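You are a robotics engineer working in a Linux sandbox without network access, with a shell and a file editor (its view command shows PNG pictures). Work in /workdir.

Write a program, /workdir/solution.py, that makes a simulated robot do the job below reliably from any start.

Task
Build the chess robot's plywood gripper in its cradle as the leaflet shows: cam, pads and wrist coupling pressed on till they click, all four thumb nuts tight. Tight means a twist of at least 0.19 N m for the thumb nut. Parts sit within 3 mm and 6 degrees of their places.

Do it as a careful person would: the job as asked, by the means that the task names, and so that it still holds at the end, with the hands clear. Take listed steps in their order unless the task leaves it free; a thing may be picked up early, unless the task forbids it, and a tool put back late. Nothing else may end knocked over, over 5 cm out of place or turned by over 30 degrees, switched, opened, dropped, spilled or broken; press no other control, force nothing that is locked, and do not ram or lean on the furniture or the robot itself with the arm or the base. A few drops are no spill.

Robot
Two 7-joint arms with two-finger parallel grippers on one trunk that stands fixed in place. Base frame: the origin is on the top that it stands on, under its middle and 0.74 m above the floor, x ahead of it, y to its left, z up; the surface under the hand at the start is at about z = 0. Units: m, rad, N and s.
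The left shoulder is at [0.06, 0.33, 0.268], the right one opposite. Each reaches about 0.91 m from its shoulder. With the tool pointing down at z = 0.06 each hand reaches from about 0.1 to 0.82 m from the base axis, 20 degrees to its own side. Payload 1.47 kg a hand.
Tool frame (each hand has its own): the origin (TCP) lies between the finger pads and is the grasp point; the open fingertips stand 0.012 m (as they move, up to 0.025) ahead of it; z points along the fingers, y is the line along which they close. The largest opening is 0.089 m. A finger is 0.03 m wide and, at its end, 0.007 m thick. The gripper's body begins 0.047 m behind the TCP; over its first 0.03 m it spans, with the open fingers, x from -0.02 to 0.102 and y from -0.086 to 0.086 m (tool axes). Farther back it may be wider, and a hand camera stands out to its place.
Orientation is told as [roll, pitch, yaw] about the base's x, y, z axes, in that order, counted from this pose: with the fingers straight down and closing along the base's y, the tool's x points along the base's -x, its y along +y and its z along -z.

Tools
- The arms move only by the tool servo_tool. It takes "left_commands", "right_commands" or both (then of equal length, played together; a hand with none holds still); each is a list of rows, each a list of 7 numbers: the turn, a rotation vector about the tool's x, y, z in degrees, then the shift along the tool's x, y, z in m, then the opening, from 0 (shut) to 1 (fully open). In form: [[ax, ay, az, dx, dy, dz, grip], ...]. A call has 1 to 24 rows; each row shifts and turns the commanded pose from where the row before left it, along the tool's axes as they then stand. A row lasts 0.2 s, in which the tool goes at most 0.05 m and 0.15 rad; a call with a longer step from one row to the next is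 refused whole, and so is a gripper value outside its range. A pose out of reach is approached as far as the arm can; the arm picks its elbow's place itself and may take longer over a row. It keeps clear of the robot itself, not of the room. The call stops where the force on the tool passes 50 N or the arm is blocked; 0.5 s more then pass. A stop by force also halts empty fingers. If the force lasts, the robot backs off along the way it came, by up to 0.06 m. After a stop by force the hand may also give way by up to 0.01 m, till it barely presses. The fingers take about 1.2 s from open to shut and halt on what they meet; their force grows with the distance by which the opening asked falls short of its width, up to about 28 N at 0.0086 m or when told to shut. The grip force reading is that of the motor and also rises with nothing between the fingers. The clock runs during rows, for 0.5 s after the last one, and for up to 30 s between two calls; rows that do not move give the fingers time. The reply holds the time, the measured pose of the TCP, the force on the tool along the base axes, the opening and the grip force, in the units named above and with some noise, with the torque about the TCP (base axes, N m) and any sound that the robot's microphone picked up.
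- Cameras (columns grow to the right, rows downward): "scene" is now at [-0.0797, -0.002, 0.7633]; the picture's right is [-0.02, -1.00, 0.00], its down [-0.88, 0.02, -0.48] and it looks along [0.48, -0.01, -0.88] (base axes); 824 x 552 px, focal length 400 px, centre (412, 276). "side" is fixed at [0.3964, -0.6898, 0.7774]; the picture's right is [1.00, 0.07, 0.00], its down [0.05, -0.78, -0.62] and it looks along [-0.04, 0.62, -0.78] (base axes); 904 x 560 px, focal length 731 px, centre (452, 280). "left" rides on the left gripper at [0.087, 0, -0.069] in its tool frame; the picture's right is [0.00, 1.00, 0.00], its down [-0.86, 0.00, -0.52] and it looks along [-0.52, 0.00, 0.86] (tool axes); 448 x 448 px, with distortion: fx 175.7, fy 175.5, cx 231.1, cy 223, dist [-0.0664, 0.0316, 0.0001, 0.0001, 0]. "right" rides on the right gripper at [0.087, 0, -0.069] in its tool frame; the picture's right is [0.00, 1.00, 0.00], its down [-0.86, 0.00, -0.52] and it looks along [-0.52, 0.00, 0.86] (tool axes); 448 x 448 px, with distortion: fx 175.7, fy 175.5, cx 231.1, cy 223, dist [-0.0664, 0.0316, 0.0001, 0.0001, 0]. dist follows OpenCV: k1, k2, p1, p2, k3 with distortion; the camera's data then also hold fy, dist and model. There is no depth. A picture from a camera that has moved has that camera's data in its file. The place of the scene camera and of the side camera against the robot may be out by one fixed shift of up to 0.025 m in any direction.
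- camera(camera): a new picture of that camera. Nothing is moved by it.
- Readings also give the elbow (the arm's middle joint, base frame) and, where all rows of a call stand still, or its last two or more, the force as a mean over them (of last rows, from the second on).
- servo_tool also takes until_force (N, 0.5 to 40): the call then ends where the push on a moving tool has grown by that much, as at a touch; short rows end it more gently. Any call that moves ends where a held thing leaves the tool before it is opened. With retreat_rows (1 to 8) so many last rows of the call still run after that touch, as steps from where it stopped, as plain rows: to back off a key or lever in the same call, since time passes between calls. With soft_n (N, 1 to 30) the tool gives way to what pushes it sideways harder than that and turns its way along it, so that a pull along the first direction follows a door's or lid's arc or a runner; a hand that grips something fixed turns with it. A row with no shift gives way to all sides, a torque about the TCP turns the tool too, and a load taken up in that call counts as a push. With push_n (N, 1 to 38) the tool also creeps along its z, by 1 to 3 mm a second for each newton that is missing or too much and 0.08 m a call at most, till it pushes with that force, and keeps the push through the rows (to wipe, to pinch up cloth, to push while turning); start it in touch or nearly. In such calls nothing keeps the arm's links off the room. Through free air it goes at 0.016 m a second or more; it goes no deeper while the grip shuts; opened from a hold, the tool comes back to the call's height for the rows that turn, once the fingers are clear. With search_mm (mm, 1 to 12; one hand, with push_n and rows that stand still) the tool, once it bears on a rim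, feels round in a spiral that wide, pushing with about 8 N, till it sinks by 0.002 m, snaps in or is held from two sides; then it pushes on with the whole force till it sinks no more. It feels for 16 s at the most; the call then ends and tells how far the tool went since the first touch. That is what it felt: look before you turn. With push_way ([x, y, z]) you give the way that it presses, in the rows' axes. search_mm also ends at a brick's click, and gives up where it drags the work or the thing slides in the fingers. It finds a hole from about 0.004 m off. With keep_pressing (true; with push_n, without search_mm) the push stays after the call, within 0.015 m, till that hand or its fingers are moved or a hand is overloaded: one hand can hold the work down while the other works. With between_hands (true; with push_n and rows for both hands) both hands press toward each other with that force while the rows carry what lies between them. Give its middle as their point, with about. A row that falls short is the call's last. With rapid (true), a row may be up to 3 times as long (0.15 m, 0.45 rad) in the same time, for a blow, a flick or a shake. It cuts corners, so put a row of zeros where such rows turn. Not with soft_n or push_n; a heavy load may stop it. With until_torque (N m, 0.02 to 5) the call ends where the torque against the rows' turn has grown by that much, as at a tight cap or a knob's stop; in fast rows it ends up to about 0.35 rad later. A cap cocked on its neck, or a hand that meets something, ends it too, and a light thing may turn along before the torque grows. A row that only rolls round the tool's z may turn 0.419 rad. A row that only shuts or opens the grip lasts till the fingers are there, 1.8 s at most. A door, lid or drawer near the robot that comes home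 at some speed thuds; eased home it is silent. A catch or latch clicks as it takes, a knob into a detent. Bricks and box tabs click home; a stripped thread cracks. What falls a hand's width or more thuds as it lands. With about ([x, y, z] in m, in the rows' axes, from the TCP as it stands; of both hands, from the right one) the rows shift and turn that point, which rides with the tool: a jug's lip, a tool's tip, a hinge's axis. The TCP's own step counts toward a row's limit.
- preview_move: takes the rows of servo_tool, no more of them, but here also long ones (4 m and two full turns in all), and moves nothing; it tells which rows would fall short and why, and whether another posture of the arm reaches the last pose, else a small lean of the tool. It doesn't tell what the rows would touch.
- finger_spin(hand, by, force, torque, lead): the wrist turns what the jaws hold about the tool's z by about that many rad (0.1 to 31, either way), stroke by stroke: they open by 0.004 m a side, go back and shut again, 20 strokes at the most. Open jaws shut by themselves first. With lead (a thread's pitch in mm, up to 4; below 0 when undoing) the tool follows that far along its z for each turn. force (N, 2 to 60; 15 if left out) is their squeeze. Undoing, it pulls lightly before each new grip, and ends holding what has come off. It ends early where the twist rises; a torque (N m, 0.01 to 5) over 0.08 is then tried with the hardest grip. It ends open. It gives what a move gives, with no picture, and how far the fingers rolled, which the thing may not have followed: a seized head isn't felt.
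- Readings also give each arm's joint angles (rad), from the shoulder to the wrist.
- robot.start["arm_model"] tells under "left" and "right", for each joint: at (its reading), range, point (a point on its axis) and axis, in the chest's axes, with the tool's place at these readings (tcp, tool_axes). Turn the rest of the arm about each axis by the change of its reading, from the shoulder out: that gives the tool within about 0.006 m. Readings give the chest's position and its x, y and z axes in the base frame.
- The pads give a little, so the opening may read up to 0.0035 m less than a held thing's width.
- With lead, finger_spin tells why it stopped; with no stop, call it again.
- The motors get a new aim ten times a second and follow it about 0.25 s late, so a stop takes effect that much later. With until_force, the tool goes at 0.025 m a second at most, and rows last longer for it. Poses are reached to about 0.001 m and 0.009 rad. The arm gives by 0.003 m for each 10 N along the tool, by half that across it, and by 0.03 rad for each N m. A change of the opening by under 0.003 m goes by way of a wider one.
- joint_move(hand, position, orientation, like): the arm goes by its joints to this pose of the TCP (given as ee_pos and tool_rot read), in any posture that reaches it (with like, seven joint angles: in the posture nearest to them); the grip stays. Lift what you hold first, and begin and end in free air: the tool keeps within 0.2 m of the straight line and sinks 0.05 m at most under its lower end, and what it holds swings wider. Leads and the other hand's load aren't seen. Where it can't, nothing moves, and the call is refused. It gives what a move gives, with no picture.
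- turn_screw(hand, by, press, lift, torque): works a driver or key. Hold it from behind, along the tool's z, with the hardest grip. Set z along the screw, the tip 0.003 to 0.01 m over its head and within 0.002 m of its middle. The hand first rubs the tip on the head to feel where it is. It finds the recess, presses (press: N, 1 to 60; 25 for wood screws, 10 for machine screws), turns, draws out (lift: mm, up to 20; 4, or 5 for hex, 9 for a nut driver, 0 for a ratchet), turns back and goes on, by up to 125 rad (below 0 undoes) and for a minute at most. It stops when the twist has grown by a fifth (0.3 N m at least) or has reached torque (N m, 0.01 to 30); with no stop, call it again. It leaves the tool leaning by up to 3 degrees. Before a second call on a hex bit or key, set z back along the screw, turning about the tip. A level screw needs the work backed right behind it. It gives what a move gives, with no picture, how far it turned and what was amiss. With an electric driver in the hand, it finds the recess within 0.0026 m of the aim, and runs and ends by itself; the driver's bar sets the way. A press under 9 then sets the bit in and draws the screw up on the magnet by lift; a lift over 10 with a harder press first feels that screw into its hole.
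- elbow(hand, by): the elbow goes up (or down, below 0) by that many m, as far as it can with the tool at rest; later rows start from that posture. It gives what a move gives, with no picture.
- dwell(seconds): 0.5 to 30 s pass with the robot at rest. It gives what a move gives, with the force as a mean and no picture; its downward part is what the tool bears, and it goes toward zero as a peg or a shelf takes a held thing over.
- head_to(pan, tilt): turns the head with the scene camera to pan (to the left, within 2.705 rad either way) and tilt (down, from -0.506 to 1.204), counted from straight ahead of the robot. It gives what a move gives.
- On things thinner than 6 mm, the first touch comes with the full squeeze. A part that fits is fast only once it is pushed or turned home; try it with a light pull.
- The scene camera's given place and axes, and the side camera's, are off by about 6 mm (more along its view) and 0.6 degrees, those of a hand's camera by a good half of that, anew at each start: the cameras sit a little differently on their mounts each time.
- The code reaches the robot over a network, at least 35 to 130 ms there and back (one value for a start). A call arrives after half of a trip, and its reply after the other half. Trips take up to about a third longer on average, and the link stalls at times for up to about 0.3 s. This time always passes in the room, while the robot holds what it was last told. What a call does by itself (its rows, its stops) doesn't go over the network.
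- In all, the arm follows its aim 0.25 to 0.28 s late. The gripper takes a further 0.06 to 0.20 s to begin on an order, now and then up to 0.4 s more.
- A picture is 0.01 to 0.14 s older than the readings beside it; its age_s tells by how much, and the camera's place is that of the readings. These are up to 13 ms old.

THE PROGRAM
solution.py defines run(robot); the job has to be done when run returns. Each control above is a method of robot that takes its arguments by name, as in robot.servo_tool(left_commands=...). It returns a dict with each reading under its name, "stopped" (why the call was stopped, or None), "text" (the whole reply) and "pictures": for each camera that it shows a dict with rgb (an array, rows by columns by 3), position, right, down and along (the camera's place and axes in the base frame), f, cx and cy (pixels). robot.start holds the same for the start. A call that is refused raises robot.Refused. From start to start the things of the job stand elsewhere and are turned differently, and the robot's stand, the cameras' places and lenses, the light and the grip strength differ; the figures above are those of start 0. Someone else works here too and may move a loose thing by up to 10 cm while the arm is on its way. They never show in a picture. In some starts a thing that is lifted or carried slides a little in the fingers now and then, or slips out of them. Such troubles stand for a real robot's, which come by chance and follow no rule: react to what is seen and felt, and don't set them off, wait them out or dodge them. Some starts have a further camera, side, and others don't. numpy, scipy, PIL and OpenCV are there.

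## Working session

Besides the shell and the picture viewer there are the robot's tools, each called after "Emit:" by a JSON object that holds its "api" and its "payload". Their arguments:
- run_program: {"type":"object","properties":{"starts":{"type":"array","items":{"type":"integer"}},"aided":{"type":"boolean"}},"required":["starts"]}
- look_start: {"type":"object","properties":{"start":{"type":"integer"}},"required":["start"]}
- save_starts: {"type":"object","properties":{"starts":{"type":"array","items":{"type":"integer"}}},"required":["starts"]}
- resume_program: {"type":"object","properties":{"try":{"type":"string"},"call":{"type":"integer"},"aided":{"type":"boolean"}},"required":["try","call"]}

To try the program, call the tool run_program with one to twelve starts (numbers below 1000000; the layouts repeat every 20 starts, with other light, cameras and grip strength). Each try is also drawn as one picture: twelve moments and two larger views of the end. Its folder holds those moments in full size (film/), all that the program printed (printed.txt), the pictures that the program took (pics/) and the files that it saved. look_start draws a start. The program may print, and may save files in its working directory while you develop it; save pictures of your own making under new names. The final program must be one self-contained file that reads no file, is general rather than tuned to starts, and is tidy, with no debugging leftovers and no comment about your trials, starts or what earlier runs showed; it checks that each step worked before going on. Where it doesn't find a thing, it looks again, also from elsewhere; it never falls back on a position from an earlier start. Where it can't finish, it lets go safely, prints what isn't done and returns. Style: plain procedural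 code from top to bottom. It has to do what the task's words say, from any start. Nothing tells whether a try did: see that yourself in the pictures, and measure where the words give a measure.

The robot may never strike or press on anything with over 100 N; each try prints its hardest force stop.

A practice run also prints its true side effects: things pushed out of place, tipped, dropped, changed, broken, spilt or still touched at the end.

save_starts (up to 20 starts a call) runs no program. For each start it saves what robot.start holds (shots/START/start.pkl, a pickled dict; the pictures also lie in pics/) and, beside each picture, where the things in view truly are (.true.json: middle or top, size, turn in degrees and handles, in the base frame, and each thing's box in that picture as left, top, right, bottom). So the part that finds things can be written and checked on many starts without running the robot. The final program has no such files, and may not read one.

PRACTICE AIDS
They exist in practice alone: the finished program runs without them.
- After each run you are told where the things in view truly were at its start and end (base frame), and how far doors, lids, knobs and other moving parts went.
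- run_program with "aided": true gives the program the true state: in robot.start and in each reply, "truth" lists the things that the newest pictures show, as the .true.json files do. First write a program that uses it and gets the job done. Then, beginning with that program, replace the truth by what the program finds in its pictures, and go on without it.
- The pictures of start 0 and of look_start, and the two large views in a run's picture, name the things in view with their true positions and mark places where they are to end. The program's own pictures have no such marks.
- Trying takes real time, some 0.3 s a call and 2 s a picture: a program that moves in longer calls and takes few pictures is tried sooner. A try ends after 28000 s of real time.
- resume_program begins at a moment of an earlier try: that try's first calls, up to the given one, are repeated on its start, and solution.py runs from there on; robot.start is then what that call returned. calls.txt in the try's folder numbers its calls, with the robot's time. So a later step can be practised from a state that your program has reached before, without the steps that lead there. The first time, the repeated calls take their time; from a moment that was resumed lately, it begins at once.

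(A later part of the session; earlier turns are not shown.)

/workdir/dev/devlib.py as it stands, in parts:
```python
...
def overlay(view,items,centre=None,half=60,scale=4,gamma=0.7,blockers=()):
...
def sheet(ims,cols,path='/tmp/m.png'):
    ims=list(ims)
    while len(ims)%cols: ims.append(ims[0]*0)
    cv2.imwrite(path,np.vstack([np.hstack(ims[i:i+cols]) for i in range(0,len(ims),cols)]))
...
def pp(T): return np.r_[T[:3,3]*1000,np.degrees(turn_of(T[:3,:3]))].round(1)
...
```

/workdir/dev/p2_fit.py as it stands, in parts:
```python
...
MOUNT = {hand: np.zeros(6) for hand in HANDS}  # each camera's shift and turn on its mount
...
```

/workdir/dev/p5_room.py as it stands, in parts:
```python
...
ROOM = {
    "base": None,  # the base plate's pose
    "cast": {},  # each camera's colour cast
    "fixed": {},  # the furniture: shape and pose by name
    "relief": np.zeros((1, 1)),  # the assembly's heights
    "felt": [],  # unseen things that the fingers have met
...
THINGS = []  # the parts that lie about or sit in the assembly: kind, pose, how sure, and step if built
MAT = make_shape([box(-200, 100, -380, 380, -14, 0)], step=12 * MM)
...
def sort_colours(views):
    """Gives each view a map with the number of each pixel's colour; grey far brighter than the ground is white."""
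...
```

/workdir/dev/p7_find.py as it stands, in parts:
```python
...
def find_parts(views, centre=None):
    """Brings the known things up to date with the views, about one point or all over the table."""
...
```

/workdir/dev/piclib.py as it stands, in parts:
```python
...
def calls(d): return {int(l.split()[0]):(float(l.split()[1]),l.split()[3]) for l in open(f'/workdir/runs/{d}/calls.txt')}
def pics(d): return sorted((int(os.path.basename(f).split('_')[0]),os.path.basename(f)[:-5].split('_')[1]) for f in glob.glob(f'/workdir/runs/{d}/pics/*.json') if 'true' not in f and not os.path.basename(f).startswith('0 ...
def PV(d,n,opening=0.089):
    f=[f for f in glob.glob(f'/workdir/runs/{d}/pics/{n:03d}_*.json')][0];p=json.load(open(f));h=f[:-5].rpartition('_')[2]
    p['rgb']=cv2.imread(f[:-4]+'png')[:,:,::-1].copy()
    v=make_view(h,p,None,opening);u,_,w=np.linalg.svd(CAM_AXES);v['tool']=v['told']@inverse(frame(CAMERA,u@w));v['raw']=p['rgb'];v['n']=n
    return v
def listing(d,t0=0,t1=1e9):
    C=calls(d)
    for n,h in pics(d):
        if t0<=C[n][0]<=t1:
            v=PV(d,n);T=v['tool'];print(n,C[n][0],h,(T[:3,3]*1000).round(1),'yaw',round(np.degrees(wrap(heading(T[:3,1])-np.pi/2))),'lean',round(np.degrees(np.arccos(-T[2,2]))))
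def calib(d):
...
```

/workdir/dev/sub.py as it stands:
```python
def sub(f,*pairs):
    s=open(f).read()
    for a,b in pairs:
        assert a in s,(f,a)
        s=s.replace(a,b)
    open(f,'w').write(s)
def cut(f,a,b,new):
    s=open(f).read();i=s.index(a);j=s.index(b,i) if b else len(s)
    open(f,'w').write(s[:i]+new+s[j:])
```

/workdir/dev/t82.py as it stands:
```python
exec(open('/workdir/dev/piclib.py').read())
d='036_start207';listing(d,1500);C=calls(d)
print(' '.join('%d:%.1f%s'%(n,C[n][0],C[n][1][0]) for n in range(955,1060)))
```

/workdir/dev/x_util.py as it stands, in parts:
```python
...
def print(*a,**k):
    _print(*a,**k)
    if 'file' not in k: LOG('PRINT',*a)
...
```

```bash
cd /workdir/dev; python - <<'E'
import sys;sys.path.insert(0,'.')
from sub import *
sub('piclib.py',('''    for n,h in pics(d):
        if t0<=C[n][0]<=t1:
            v=PV(d,n);T=v['tool'];print(n,C[n][0],h,''','''    K=[k for k in C if C[k][1]=='camera'];assert len(K)==len(pics(d)),(len(K),len(pics(d)))
    for (n,h),k in zip(pics(d),K):
        if t0<=C[k][0]<=t1:
            v=PV(d,n);T=v['tool'];print(n,'call',k,C[k][0],h,'''))
E
sed -i 's/range(955,1060)/range(895,1060)/; s/listing(d,1500)/listing(d,1450)/' t82.py; OMP_NUM_THREADS=1 python t82.py
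```

```text
982 call 918 1468.3 left [ 207.4 -321.    74.1] yaw 180 lean 0
990 call 926 1482.2 left [ 246.5 -270.4  219.5] yaw 75 lean 12
994 call 930 1486.9 left [ 217.4 -193.6  243.2] yaw 145 lean 0
998 call 934 1491.2 left [ 263.6 -279.4  206.4] yaw -145 lean 12
1011 call 947 1517.0 right [ 209.2 -375.2   75.4] yaw -180 lean 24
1028 call 963 1546.5 right [ 421.9 -205.5  124.3] yaw 0 lean 12
1032 call 967 1555.3 right [ 430.2 -216.3  125.2] yaw 75 lean 12
1036 call 971 1559.7 right [ 370.5 -161.3  140.5] yaw 145 lean 0
1040 call 975 1564.8 right [ 441.8 -197.5  125.3] yaw -145 lean 12
1044 call 979 1569.6 right [ 429.7 -195.1  126.2] yaw -70 lean 12
1058 call 992 1620.2 left [ 204.5 -318.3   75.3] yaw 180 lean 0
1066 call 1000 1634.5 left [ 245.6 -270.3  219.9] yaw 75 lean 12
1070 call 1004 1639.3 left [ 217.6 -196.2  242.5] yaw 145 lean 0
1074 call 1008 1643.7 left [ 263.4 -278.7  208.1] yaw -145 lean 12
1079 call 1013 1677.4 left [ 207.3 -319.7   74.7] yaw -179 lean 0
1087 call 1021 1692.4 left [ 245.5 -269.9  219.3] yaw 75 lean 12
1092 call 1025 1697.2 left [ 217.2 -193.8  242.8] yaw 145 lean 0
1096 call 1029 1701.7 left [ 263.6 -277.7  206.9] yaw -145 lean 12
1101 call 1034 1739.7 left [ 206.6 -316.9   73.7] yaw -180 lean 0
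1109 call 1042 1754.7 left [ 246.3 -269.8  220.9] yaw 75 lean 12
1113 call 1046 1759.5 left [ 218.6 -194.2  243.6] yaw 145 lean 0
1117 call 1050 1763.9 left [ 263.3 -278.7  205.7] yaw -145 lean 12
1123 call 1055 1801.6 left [ 207.6 -318.8   75.3] yaw -180 lean 0
895:1438.6s 896:1439.4s 897:1440.1s 898:1440.9s 899:1441.8s 900:1442.6s 901:1443.4s 902:1444.5s 903:1445.5s 904:1445.9c 905:1449.7s 906:1451.6j 907:1452.8j 908:1454.7j 909:1455.8j 910:1456.8s 911:1457.9s 912:1460.0j 913:1461.3j 914:1462.6j 915:1463.9j 916:1465.0j 917:1468.0s 918:1468.3c 919:1470.8s 920:1471.9s 921:1472.8s 922:1476.0s 923:1477.6s 924:1480.4j 925:1481.8s 926:1482.2c 927:1483.2s 928:1485.3j 929:1486.5s 930:1486.9c 931:1487.7s 932:1489.7j 933:1490.9s 934:1491.2c 935:1499.0s 936:1500.8j 937:1503.0j 938:1504.9j 939:1505.9j 940:1507.8j 941:1508.8s 942:1510.7s 943:1511.9j 944:1513.2j 945:1514.5j 946:1516.7s 947:1517.0c 948:1519.5s 949:1520.8s 950:1522.2s 951:1523.1s 952:1524.5s 953:1527.8j 954:1529.8s 955:1532.5s 956:1533.7s 957:1534.7s 958:1535.7s 959:1537.1s 960:1538.7s 961:1544.7j 962:1546.1s 963:1546.5c 964:1547.6s 965:1553.5j 966:1554.9s 967:1555.3c 968:1556.3s 969:1558.0j 970:1559.4s 971:1559.7c 972:1560.8s 973:1563.1j 974:1564.5s 975:1564.8c 976:1565.8s 977:1567.9j 978:1569.2s 979:1569.6c 980:1600.6s 981:1601.9j 982:1603.9j 983:1605.2j 984:1606.9s 985:1609.5s 986:1611.4j 987:1612.7j 988:1613.9j 989:1615.8j 990:1616.9j 991:1619.9s 992:1620.2c 993:1622.8s 994:1623.9s 995:1625.0s 996:1628.2s 997:1630.0s 998:1632.8j 999:1634.2s 1000:1634.5c 1001:1635.6s 1002:1637.7j 1003:1638.9s 1004:1639.3c 1005:1640.1s 1006:1642.2j 1007:1643.4s 1008:1643.7c 1009:1670.8s 1010:1673.3s 1011:1674.8j 1012:1677.0s 1013:1677.4c 1014:1679.8s 1015:1681.0s 1016:1682.2s 1017:1686.2s 1018:1687.8s 1019:1690.7j 1020:1692.0s 1021:1692.4c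 1022:1693.5s 1023:1695.7j 1024:1696.9s 1025:1697.2c 1026:1698.2s 1027:1700.2j 1028:1701.4s 1029:1701.7c 1030:1733.3s 1031:1735.8s 1032:1737.2j 1033:1739.3s 1034:1739.7c 1035:1741.9s 1036:1743.1s 1037:1744.3s 1038:1748.5s 1039:1750.1s 1040:1753.0j 1041:1754.3s 1042:1754.7c 1043:1755.8s 1044:1758.0j 1045:1759.2s 1046:1759.5c 1047:1760.3s 1048:1762.3j 1049:1763.5s 1050:1763.9c 1051:1795.4s 1052:1797.0s 1053:1798.3j 1054:1801.3s 1055:1801.6c 1056:1804.0s 1057:1805.3s 1058:1806.4s 1059:1808.0s
```

```bash
cd /workdir/dev; cat > t83.py <<'E'
exec(open('/workdir/dev/piclib.py').read())
d='036_start207';V=calib(d)
pickle.dump((ROOM,MOUNT,THINGS),open('/tmp/207.pk','wb'))
A=[overlay(PV(d,n),[(MAT,ROOM['base'])],centre=[0.205,-0.317,0.007],half=80,scale=2.4) for n in (982,990,994,1011,1058,1079)]
sheet(A,3)
sort_colours(V);find_parts(V[2:36])
for t in THINGS:
    if t['kind']=='nut': print(pp(t['pose']),t['sure'])
E
OMP_NUM_THREADS=1 python t83.py | grep -v "^found [a-mo-z]"; grep -l "nut.*\[20[4-7]\.[0-9]* *-31" ../runs/0[23]*/log.txt
```

```text
base [422.3 -24.8  14.    0.    0.    0.1] {'right': array([-1. ,  0.8, -3.6,  2.1, -3.8, -0.4]), 'left': array([ 1.9, -1.9, -1.4,  3. ,  2. ,  2.4])}
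```

View /tmp/m.png

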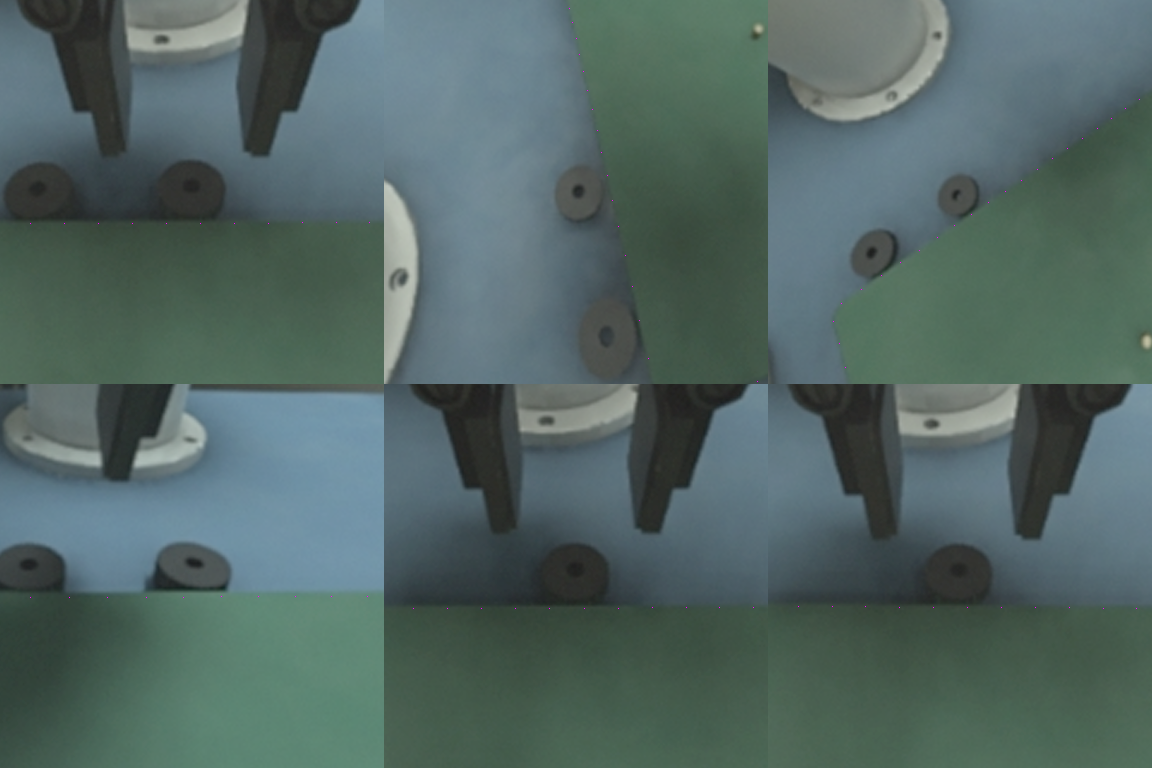

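```bash
cd /workdir/dev; cat > t84.py <<'E'
exec(open('/workdir/dev/piclib.py').read())
d=sys.argv[1];t0,t1=map(float,sys.argv[2:4]);listing(d,t0,t1);C=calls(d)
print(' '.join('%d:%.1f%s'%(n,C[n][0],C[n][1][0]) for n in C if t0<=C[n][0]<=t1))
E
OMP_NUM_THREADS=1 python t84.py 036_start206 170 420
```

```text
174 call 148 176.9 left [310.6 270.3 179.2] yaw -90 lean 6
178 call 152 180.9 left [450.7 268.7 178.8] yaw -90 lean 6
185 call 158 218.9 left [285.6 -22.8  85.2] yaw 150 lean 0
203 call 174 244.1 left [362.1 106.4 126.4] yaw 0 lean 12
208 call 178 249.7 left [367.2  96.6 126.6] yaw 75 lean 12
212 call 182 254.7 left [309.2 149.4 142. ] yaw 145 lean 0
216 call 186 259.9 left [382.7 114.7 125.9] yaw -145 lean 12
221 call 190 264.9 left [369.3 115.8 126.3] yaw -70 lean 12
228 call 196 288.3 left [ 487.7 -162.9   86.4] yaw 105 lean 0
247 call 213 316.8 left [418.6  84.1 127.8] yaw 0 lean 12
251 call 217 322.3 left [428.4  73.5 127. ] yaw 75 lean 12
255 call 221 327.0 left [368.  129.4 140.4] yaw 145 lean 0
260 call 225 332.2 left [437.9  92.3 126.2] yaw -145 lean 12
264 call 229 337.3 left [424.3  96.4 125.1] yaw -70 lean 12
271 call 235 355.0 left [484.4 334.5  76.7] yaw -79 lean 32
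299 call 261 396.4 left [298.4 104.2 134.5] yaw 0 lean 12
303 call 265 402.1 left [307.5  92.7 135.3] yaw 75 lean 12
307 call 269 406.9 left [249.7 146.3 152.8] yaw 145 lean 0
313 call 274 413.3 left [321.4 108.  134.5] yaw -145 lean 12
317 call 278 418.6 left [305.8 114.5 135.6] yaw -70 lean 12
143:170.7s 144:172.5j 145:174.0j 146:175.5j 147:176.5s 148:176.9c 149:177.8s 150:179.5j 151:180.5s 152:180.9c 153:211.7s 154:213.3s 155:215.1j 156:216.7j 157:218.5s 158:218.9c 159:221.1s 160:222.5s 161:223.9s 162:224.8s 163:226.0s 164:230.4j 165:232.4s 166:235.2s 167:236.2s 168:237.2s 169:238.2s 170:239.6s 171:241.2s 172:242.3j 173:243.7s 174:244.1c 175:245.1s 176:247.9j 177:249.3s 178:249.7c 179:250.9s 180:252.9j 181:254.3s 182:254.7c 183:255.8s 184:258.1j 185:259.5s 186:259.9c 187:261.0s 188:263.1j 189:264.6s 190:264.9c 191:279.9s 192:281.6s 193:283.9j 194:286.1j 195:287.9s 196:288.3c 197:290.6s 198:292.2s 199:293.6s 200:295.2s 201:297.2s 202:298.8j 203:300.2j 204:302.2s 205:305.3s 206:306.5s 207:307.6s 208:308.6s 209:310.3s 210:311.9s 211:315.0j 212:316.4s 213:316.8c 214:318.0s 215:320.4j 216:321.9s 217:322.3c 218:323.4s 219:325.2j 220:326.6s 221:327.0c 222:328.0s 223:330.4j 224:331.8s 225:332.2c 226:333.3s 227:335.5j 228:336.9s 229:337.3c 230:347.7s 231:349.3s 232:351.0j 233:352.7j 234:354.6s 235:355.0c 236:357.5s 237:358.9s 238:360.3s 239:361.1s 240:362.4s 241:365.3j 242:366.2s 243:367.2s 244:368.1s 245:369.1s 246:370.1s 247:372.0s 248:373.1s 249:375.3j 250:378.3j 251:381.3j 252:383.1s 253:386.2s 254:387.4s 255:388.4s 256:389.5s 257:391.3s 258:392.9s 259:394.6j 260:396.0s 261:396.4c 262:397.4s 263:400.2j 264:401.8s 265:402.1c 266:403.3s 267:405.3j 268:406.6s 269:406.9c 270:407.9s 271:410.5j 272:411.9s 273:412.9s 274:413.3c 275:414.4s 276:416.7j 277:418.2s 278:418.6c
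```

View /workdir/runs/036_start206/film.png

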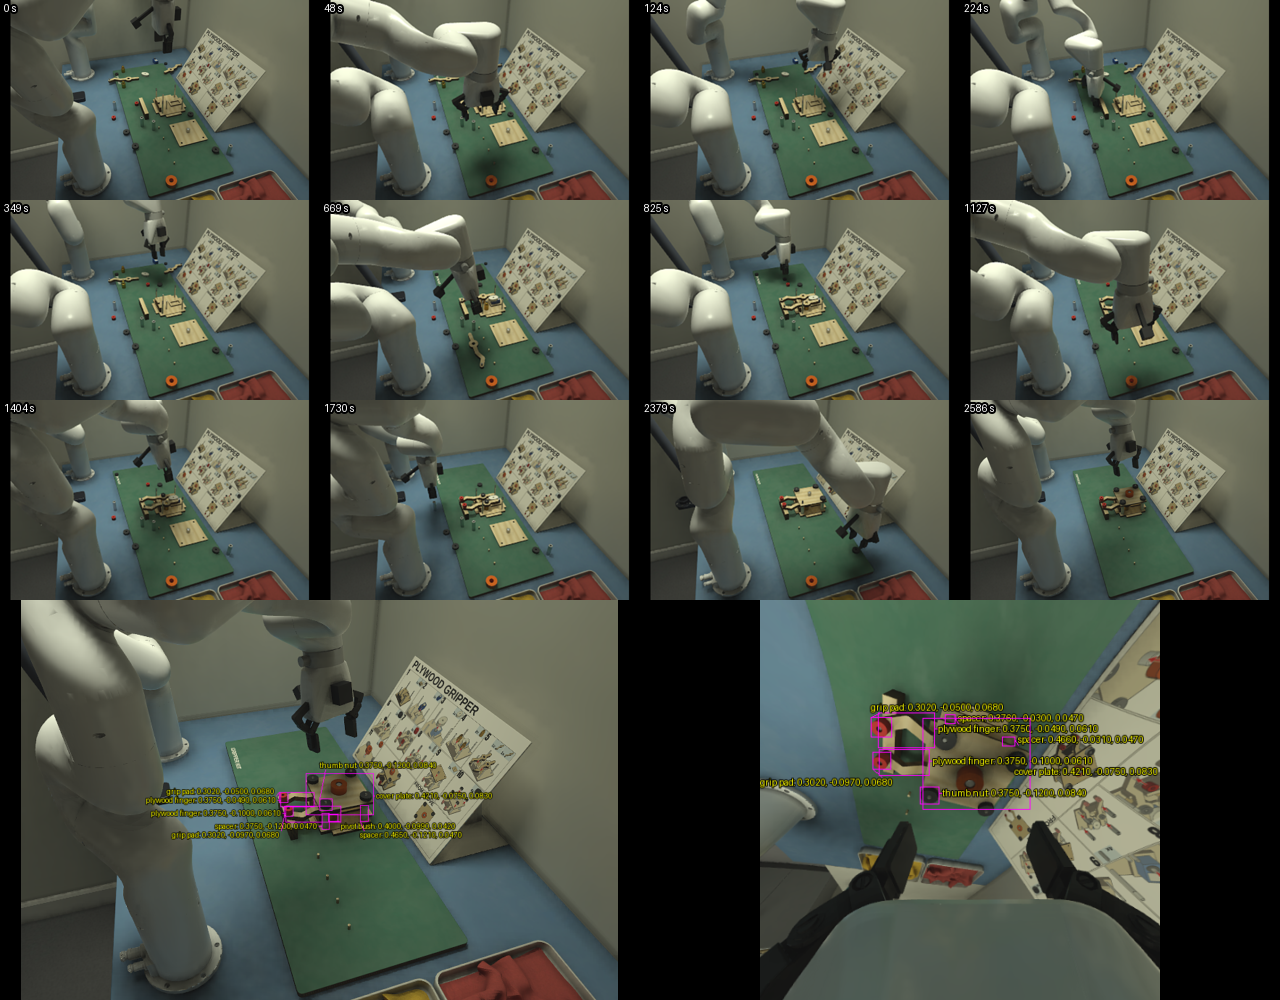

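```bash
cd /workdir; ls; ls dev; wc -l dev/p*.py
```

```text
dev
pics
runs
shots
solution.py
start0
DEADLINE
all26.sh
base0.py
cal0.py
calib.pkl
devlib.py
e1.py
e10.py
e11.py
e12.py
e2.py
e3.py
e4.py
e5.py
e6.py
e7.py
e8.py
e9.py
final_036.py
found
geo.py
guard.id
guard.sh
ins.py
lg.sh
m003.npy
m004L.npy
mk.sh
mkfinal.py
old1
old2
old3
old4
old5
p0_head.py
p1_shape.py
p2_fit.py
p3_kit.py
p4_arm.py
p5_room.py
p6_travel.py
p7_find.py
p8_grip.py
p9_build.py
pads.py
piclib.py
srch.py
sub.py
t1.py
t10.py
t11.py
t12.py
t13.py
t14.py
t15.py
t16.py
t17.py
t18.py
t19.py
t2.py
t20.py
t21.py
t22.py
t23.py
t24.py
t25.py
t26.py
t27.py
t28.py
t29.py
t3.py
t30.py
t31.py
t32.py
t33.py
t34.py
t35.py
t36.py
t4.py
t40.py
t41.py
t42.py
t43.py
t44.py
t45.py
t46.py
t47.py
t5.py
t50.py
t51.py
t52.py
t53.py
t54.py
t55.py
t56.py
t57.py
t6.py
t60.py
t61.py
t62.py
t63.py
t64.py
t65.py
t66.py
t67.py
t7.py
t70.py
t71.py
t72.py
t73.py
t74.py
t75.py
t76.py
t77.py
t78.py
t79.py
t8.py
t80.py
t81.py
t82.py
t83.py
t84.py
t9.py
tw.py
undef.py
x_phys.py
x_util.py
   100 dev/p0_head.py
   112 dev/p1_shape.py
   135 dev/p2_fit.py
    87 dev/p3_kit.py
   158 dev/p4_arm.py
   182 dev/p5_room.py
   231 dev/p6_travel.py
   346 dev/p7_find.py
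   338 dev/p8_grip.py
   450 dev/p9_build.py
    12 dev/pads.py
    24 dev/piclib.py
  2175 total
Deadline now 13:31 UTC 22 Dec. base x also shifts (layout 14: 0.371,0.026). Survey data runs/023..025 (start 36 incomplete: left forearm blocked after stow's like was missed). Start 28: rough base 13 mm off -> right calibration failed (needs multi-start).
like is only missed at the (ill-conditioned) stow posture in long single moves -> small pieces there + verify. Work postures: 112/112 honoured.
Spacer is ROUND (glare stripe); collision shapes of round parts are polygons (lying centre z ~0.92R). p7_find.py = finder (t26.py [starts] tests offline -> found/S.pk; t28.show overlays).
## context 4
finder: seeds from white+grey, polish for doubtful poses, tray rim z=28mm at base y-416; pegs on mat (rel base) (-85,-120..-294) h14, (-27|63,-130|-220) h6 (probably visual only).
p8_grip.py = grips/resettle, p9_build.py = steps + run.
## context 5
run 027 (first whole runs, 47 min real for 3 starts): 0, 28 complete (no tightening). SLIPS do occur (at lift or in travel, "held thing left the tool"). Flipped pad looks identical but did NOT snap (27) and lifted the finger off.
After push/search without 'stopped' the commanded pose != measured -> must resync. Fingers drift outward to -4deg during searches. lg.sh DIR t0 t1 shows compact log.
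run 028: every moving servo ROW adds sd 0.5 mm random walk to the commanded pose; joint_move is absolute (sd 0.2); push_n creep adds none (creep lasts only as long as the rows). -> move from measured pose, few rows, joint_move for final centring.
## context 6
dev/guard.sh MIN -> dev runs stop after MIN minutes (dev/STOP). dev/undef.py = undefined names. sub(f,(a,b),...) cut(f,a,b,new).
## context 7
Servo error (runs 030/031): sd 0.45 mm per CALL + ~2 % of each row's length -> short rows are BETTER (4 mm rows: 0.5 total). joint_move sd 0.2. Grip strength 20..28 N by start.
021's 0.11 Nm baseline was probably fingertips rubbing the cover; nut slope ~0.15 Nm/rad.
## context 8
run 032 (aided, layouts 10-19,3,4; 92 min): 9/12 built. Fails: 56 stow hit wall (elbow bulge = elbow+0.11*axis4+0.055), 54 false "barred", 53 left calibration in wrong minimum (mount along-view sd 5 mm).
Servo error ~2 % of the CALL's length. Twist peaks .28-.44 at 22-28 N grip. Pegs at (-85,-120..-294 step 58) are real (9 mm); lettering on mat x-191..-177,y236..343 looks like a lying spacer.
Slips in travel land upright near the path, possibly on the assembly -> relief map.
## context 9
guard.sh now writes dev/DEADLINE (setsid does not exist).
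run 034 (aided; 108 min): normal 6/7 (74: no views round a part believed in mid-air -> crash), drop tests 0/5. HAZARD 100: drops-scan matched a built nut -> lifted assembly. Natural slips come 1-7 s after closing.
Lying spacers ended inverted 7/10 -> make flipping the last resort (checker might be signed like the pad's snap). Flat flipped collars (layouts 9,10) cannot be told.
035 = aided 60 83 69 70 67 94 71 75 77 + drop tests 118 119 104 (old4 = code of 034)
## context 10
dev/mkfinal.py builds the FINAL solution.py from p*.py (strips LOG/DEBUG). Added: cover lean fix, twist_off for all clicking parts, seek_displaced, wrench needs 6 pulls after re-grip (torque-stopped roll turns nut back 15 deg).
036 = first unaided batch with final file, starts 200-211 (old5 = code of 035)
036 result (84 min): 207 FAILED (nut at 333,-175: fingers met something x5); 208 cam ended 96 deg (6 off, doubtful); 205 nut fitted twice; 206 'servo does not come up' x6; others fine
```

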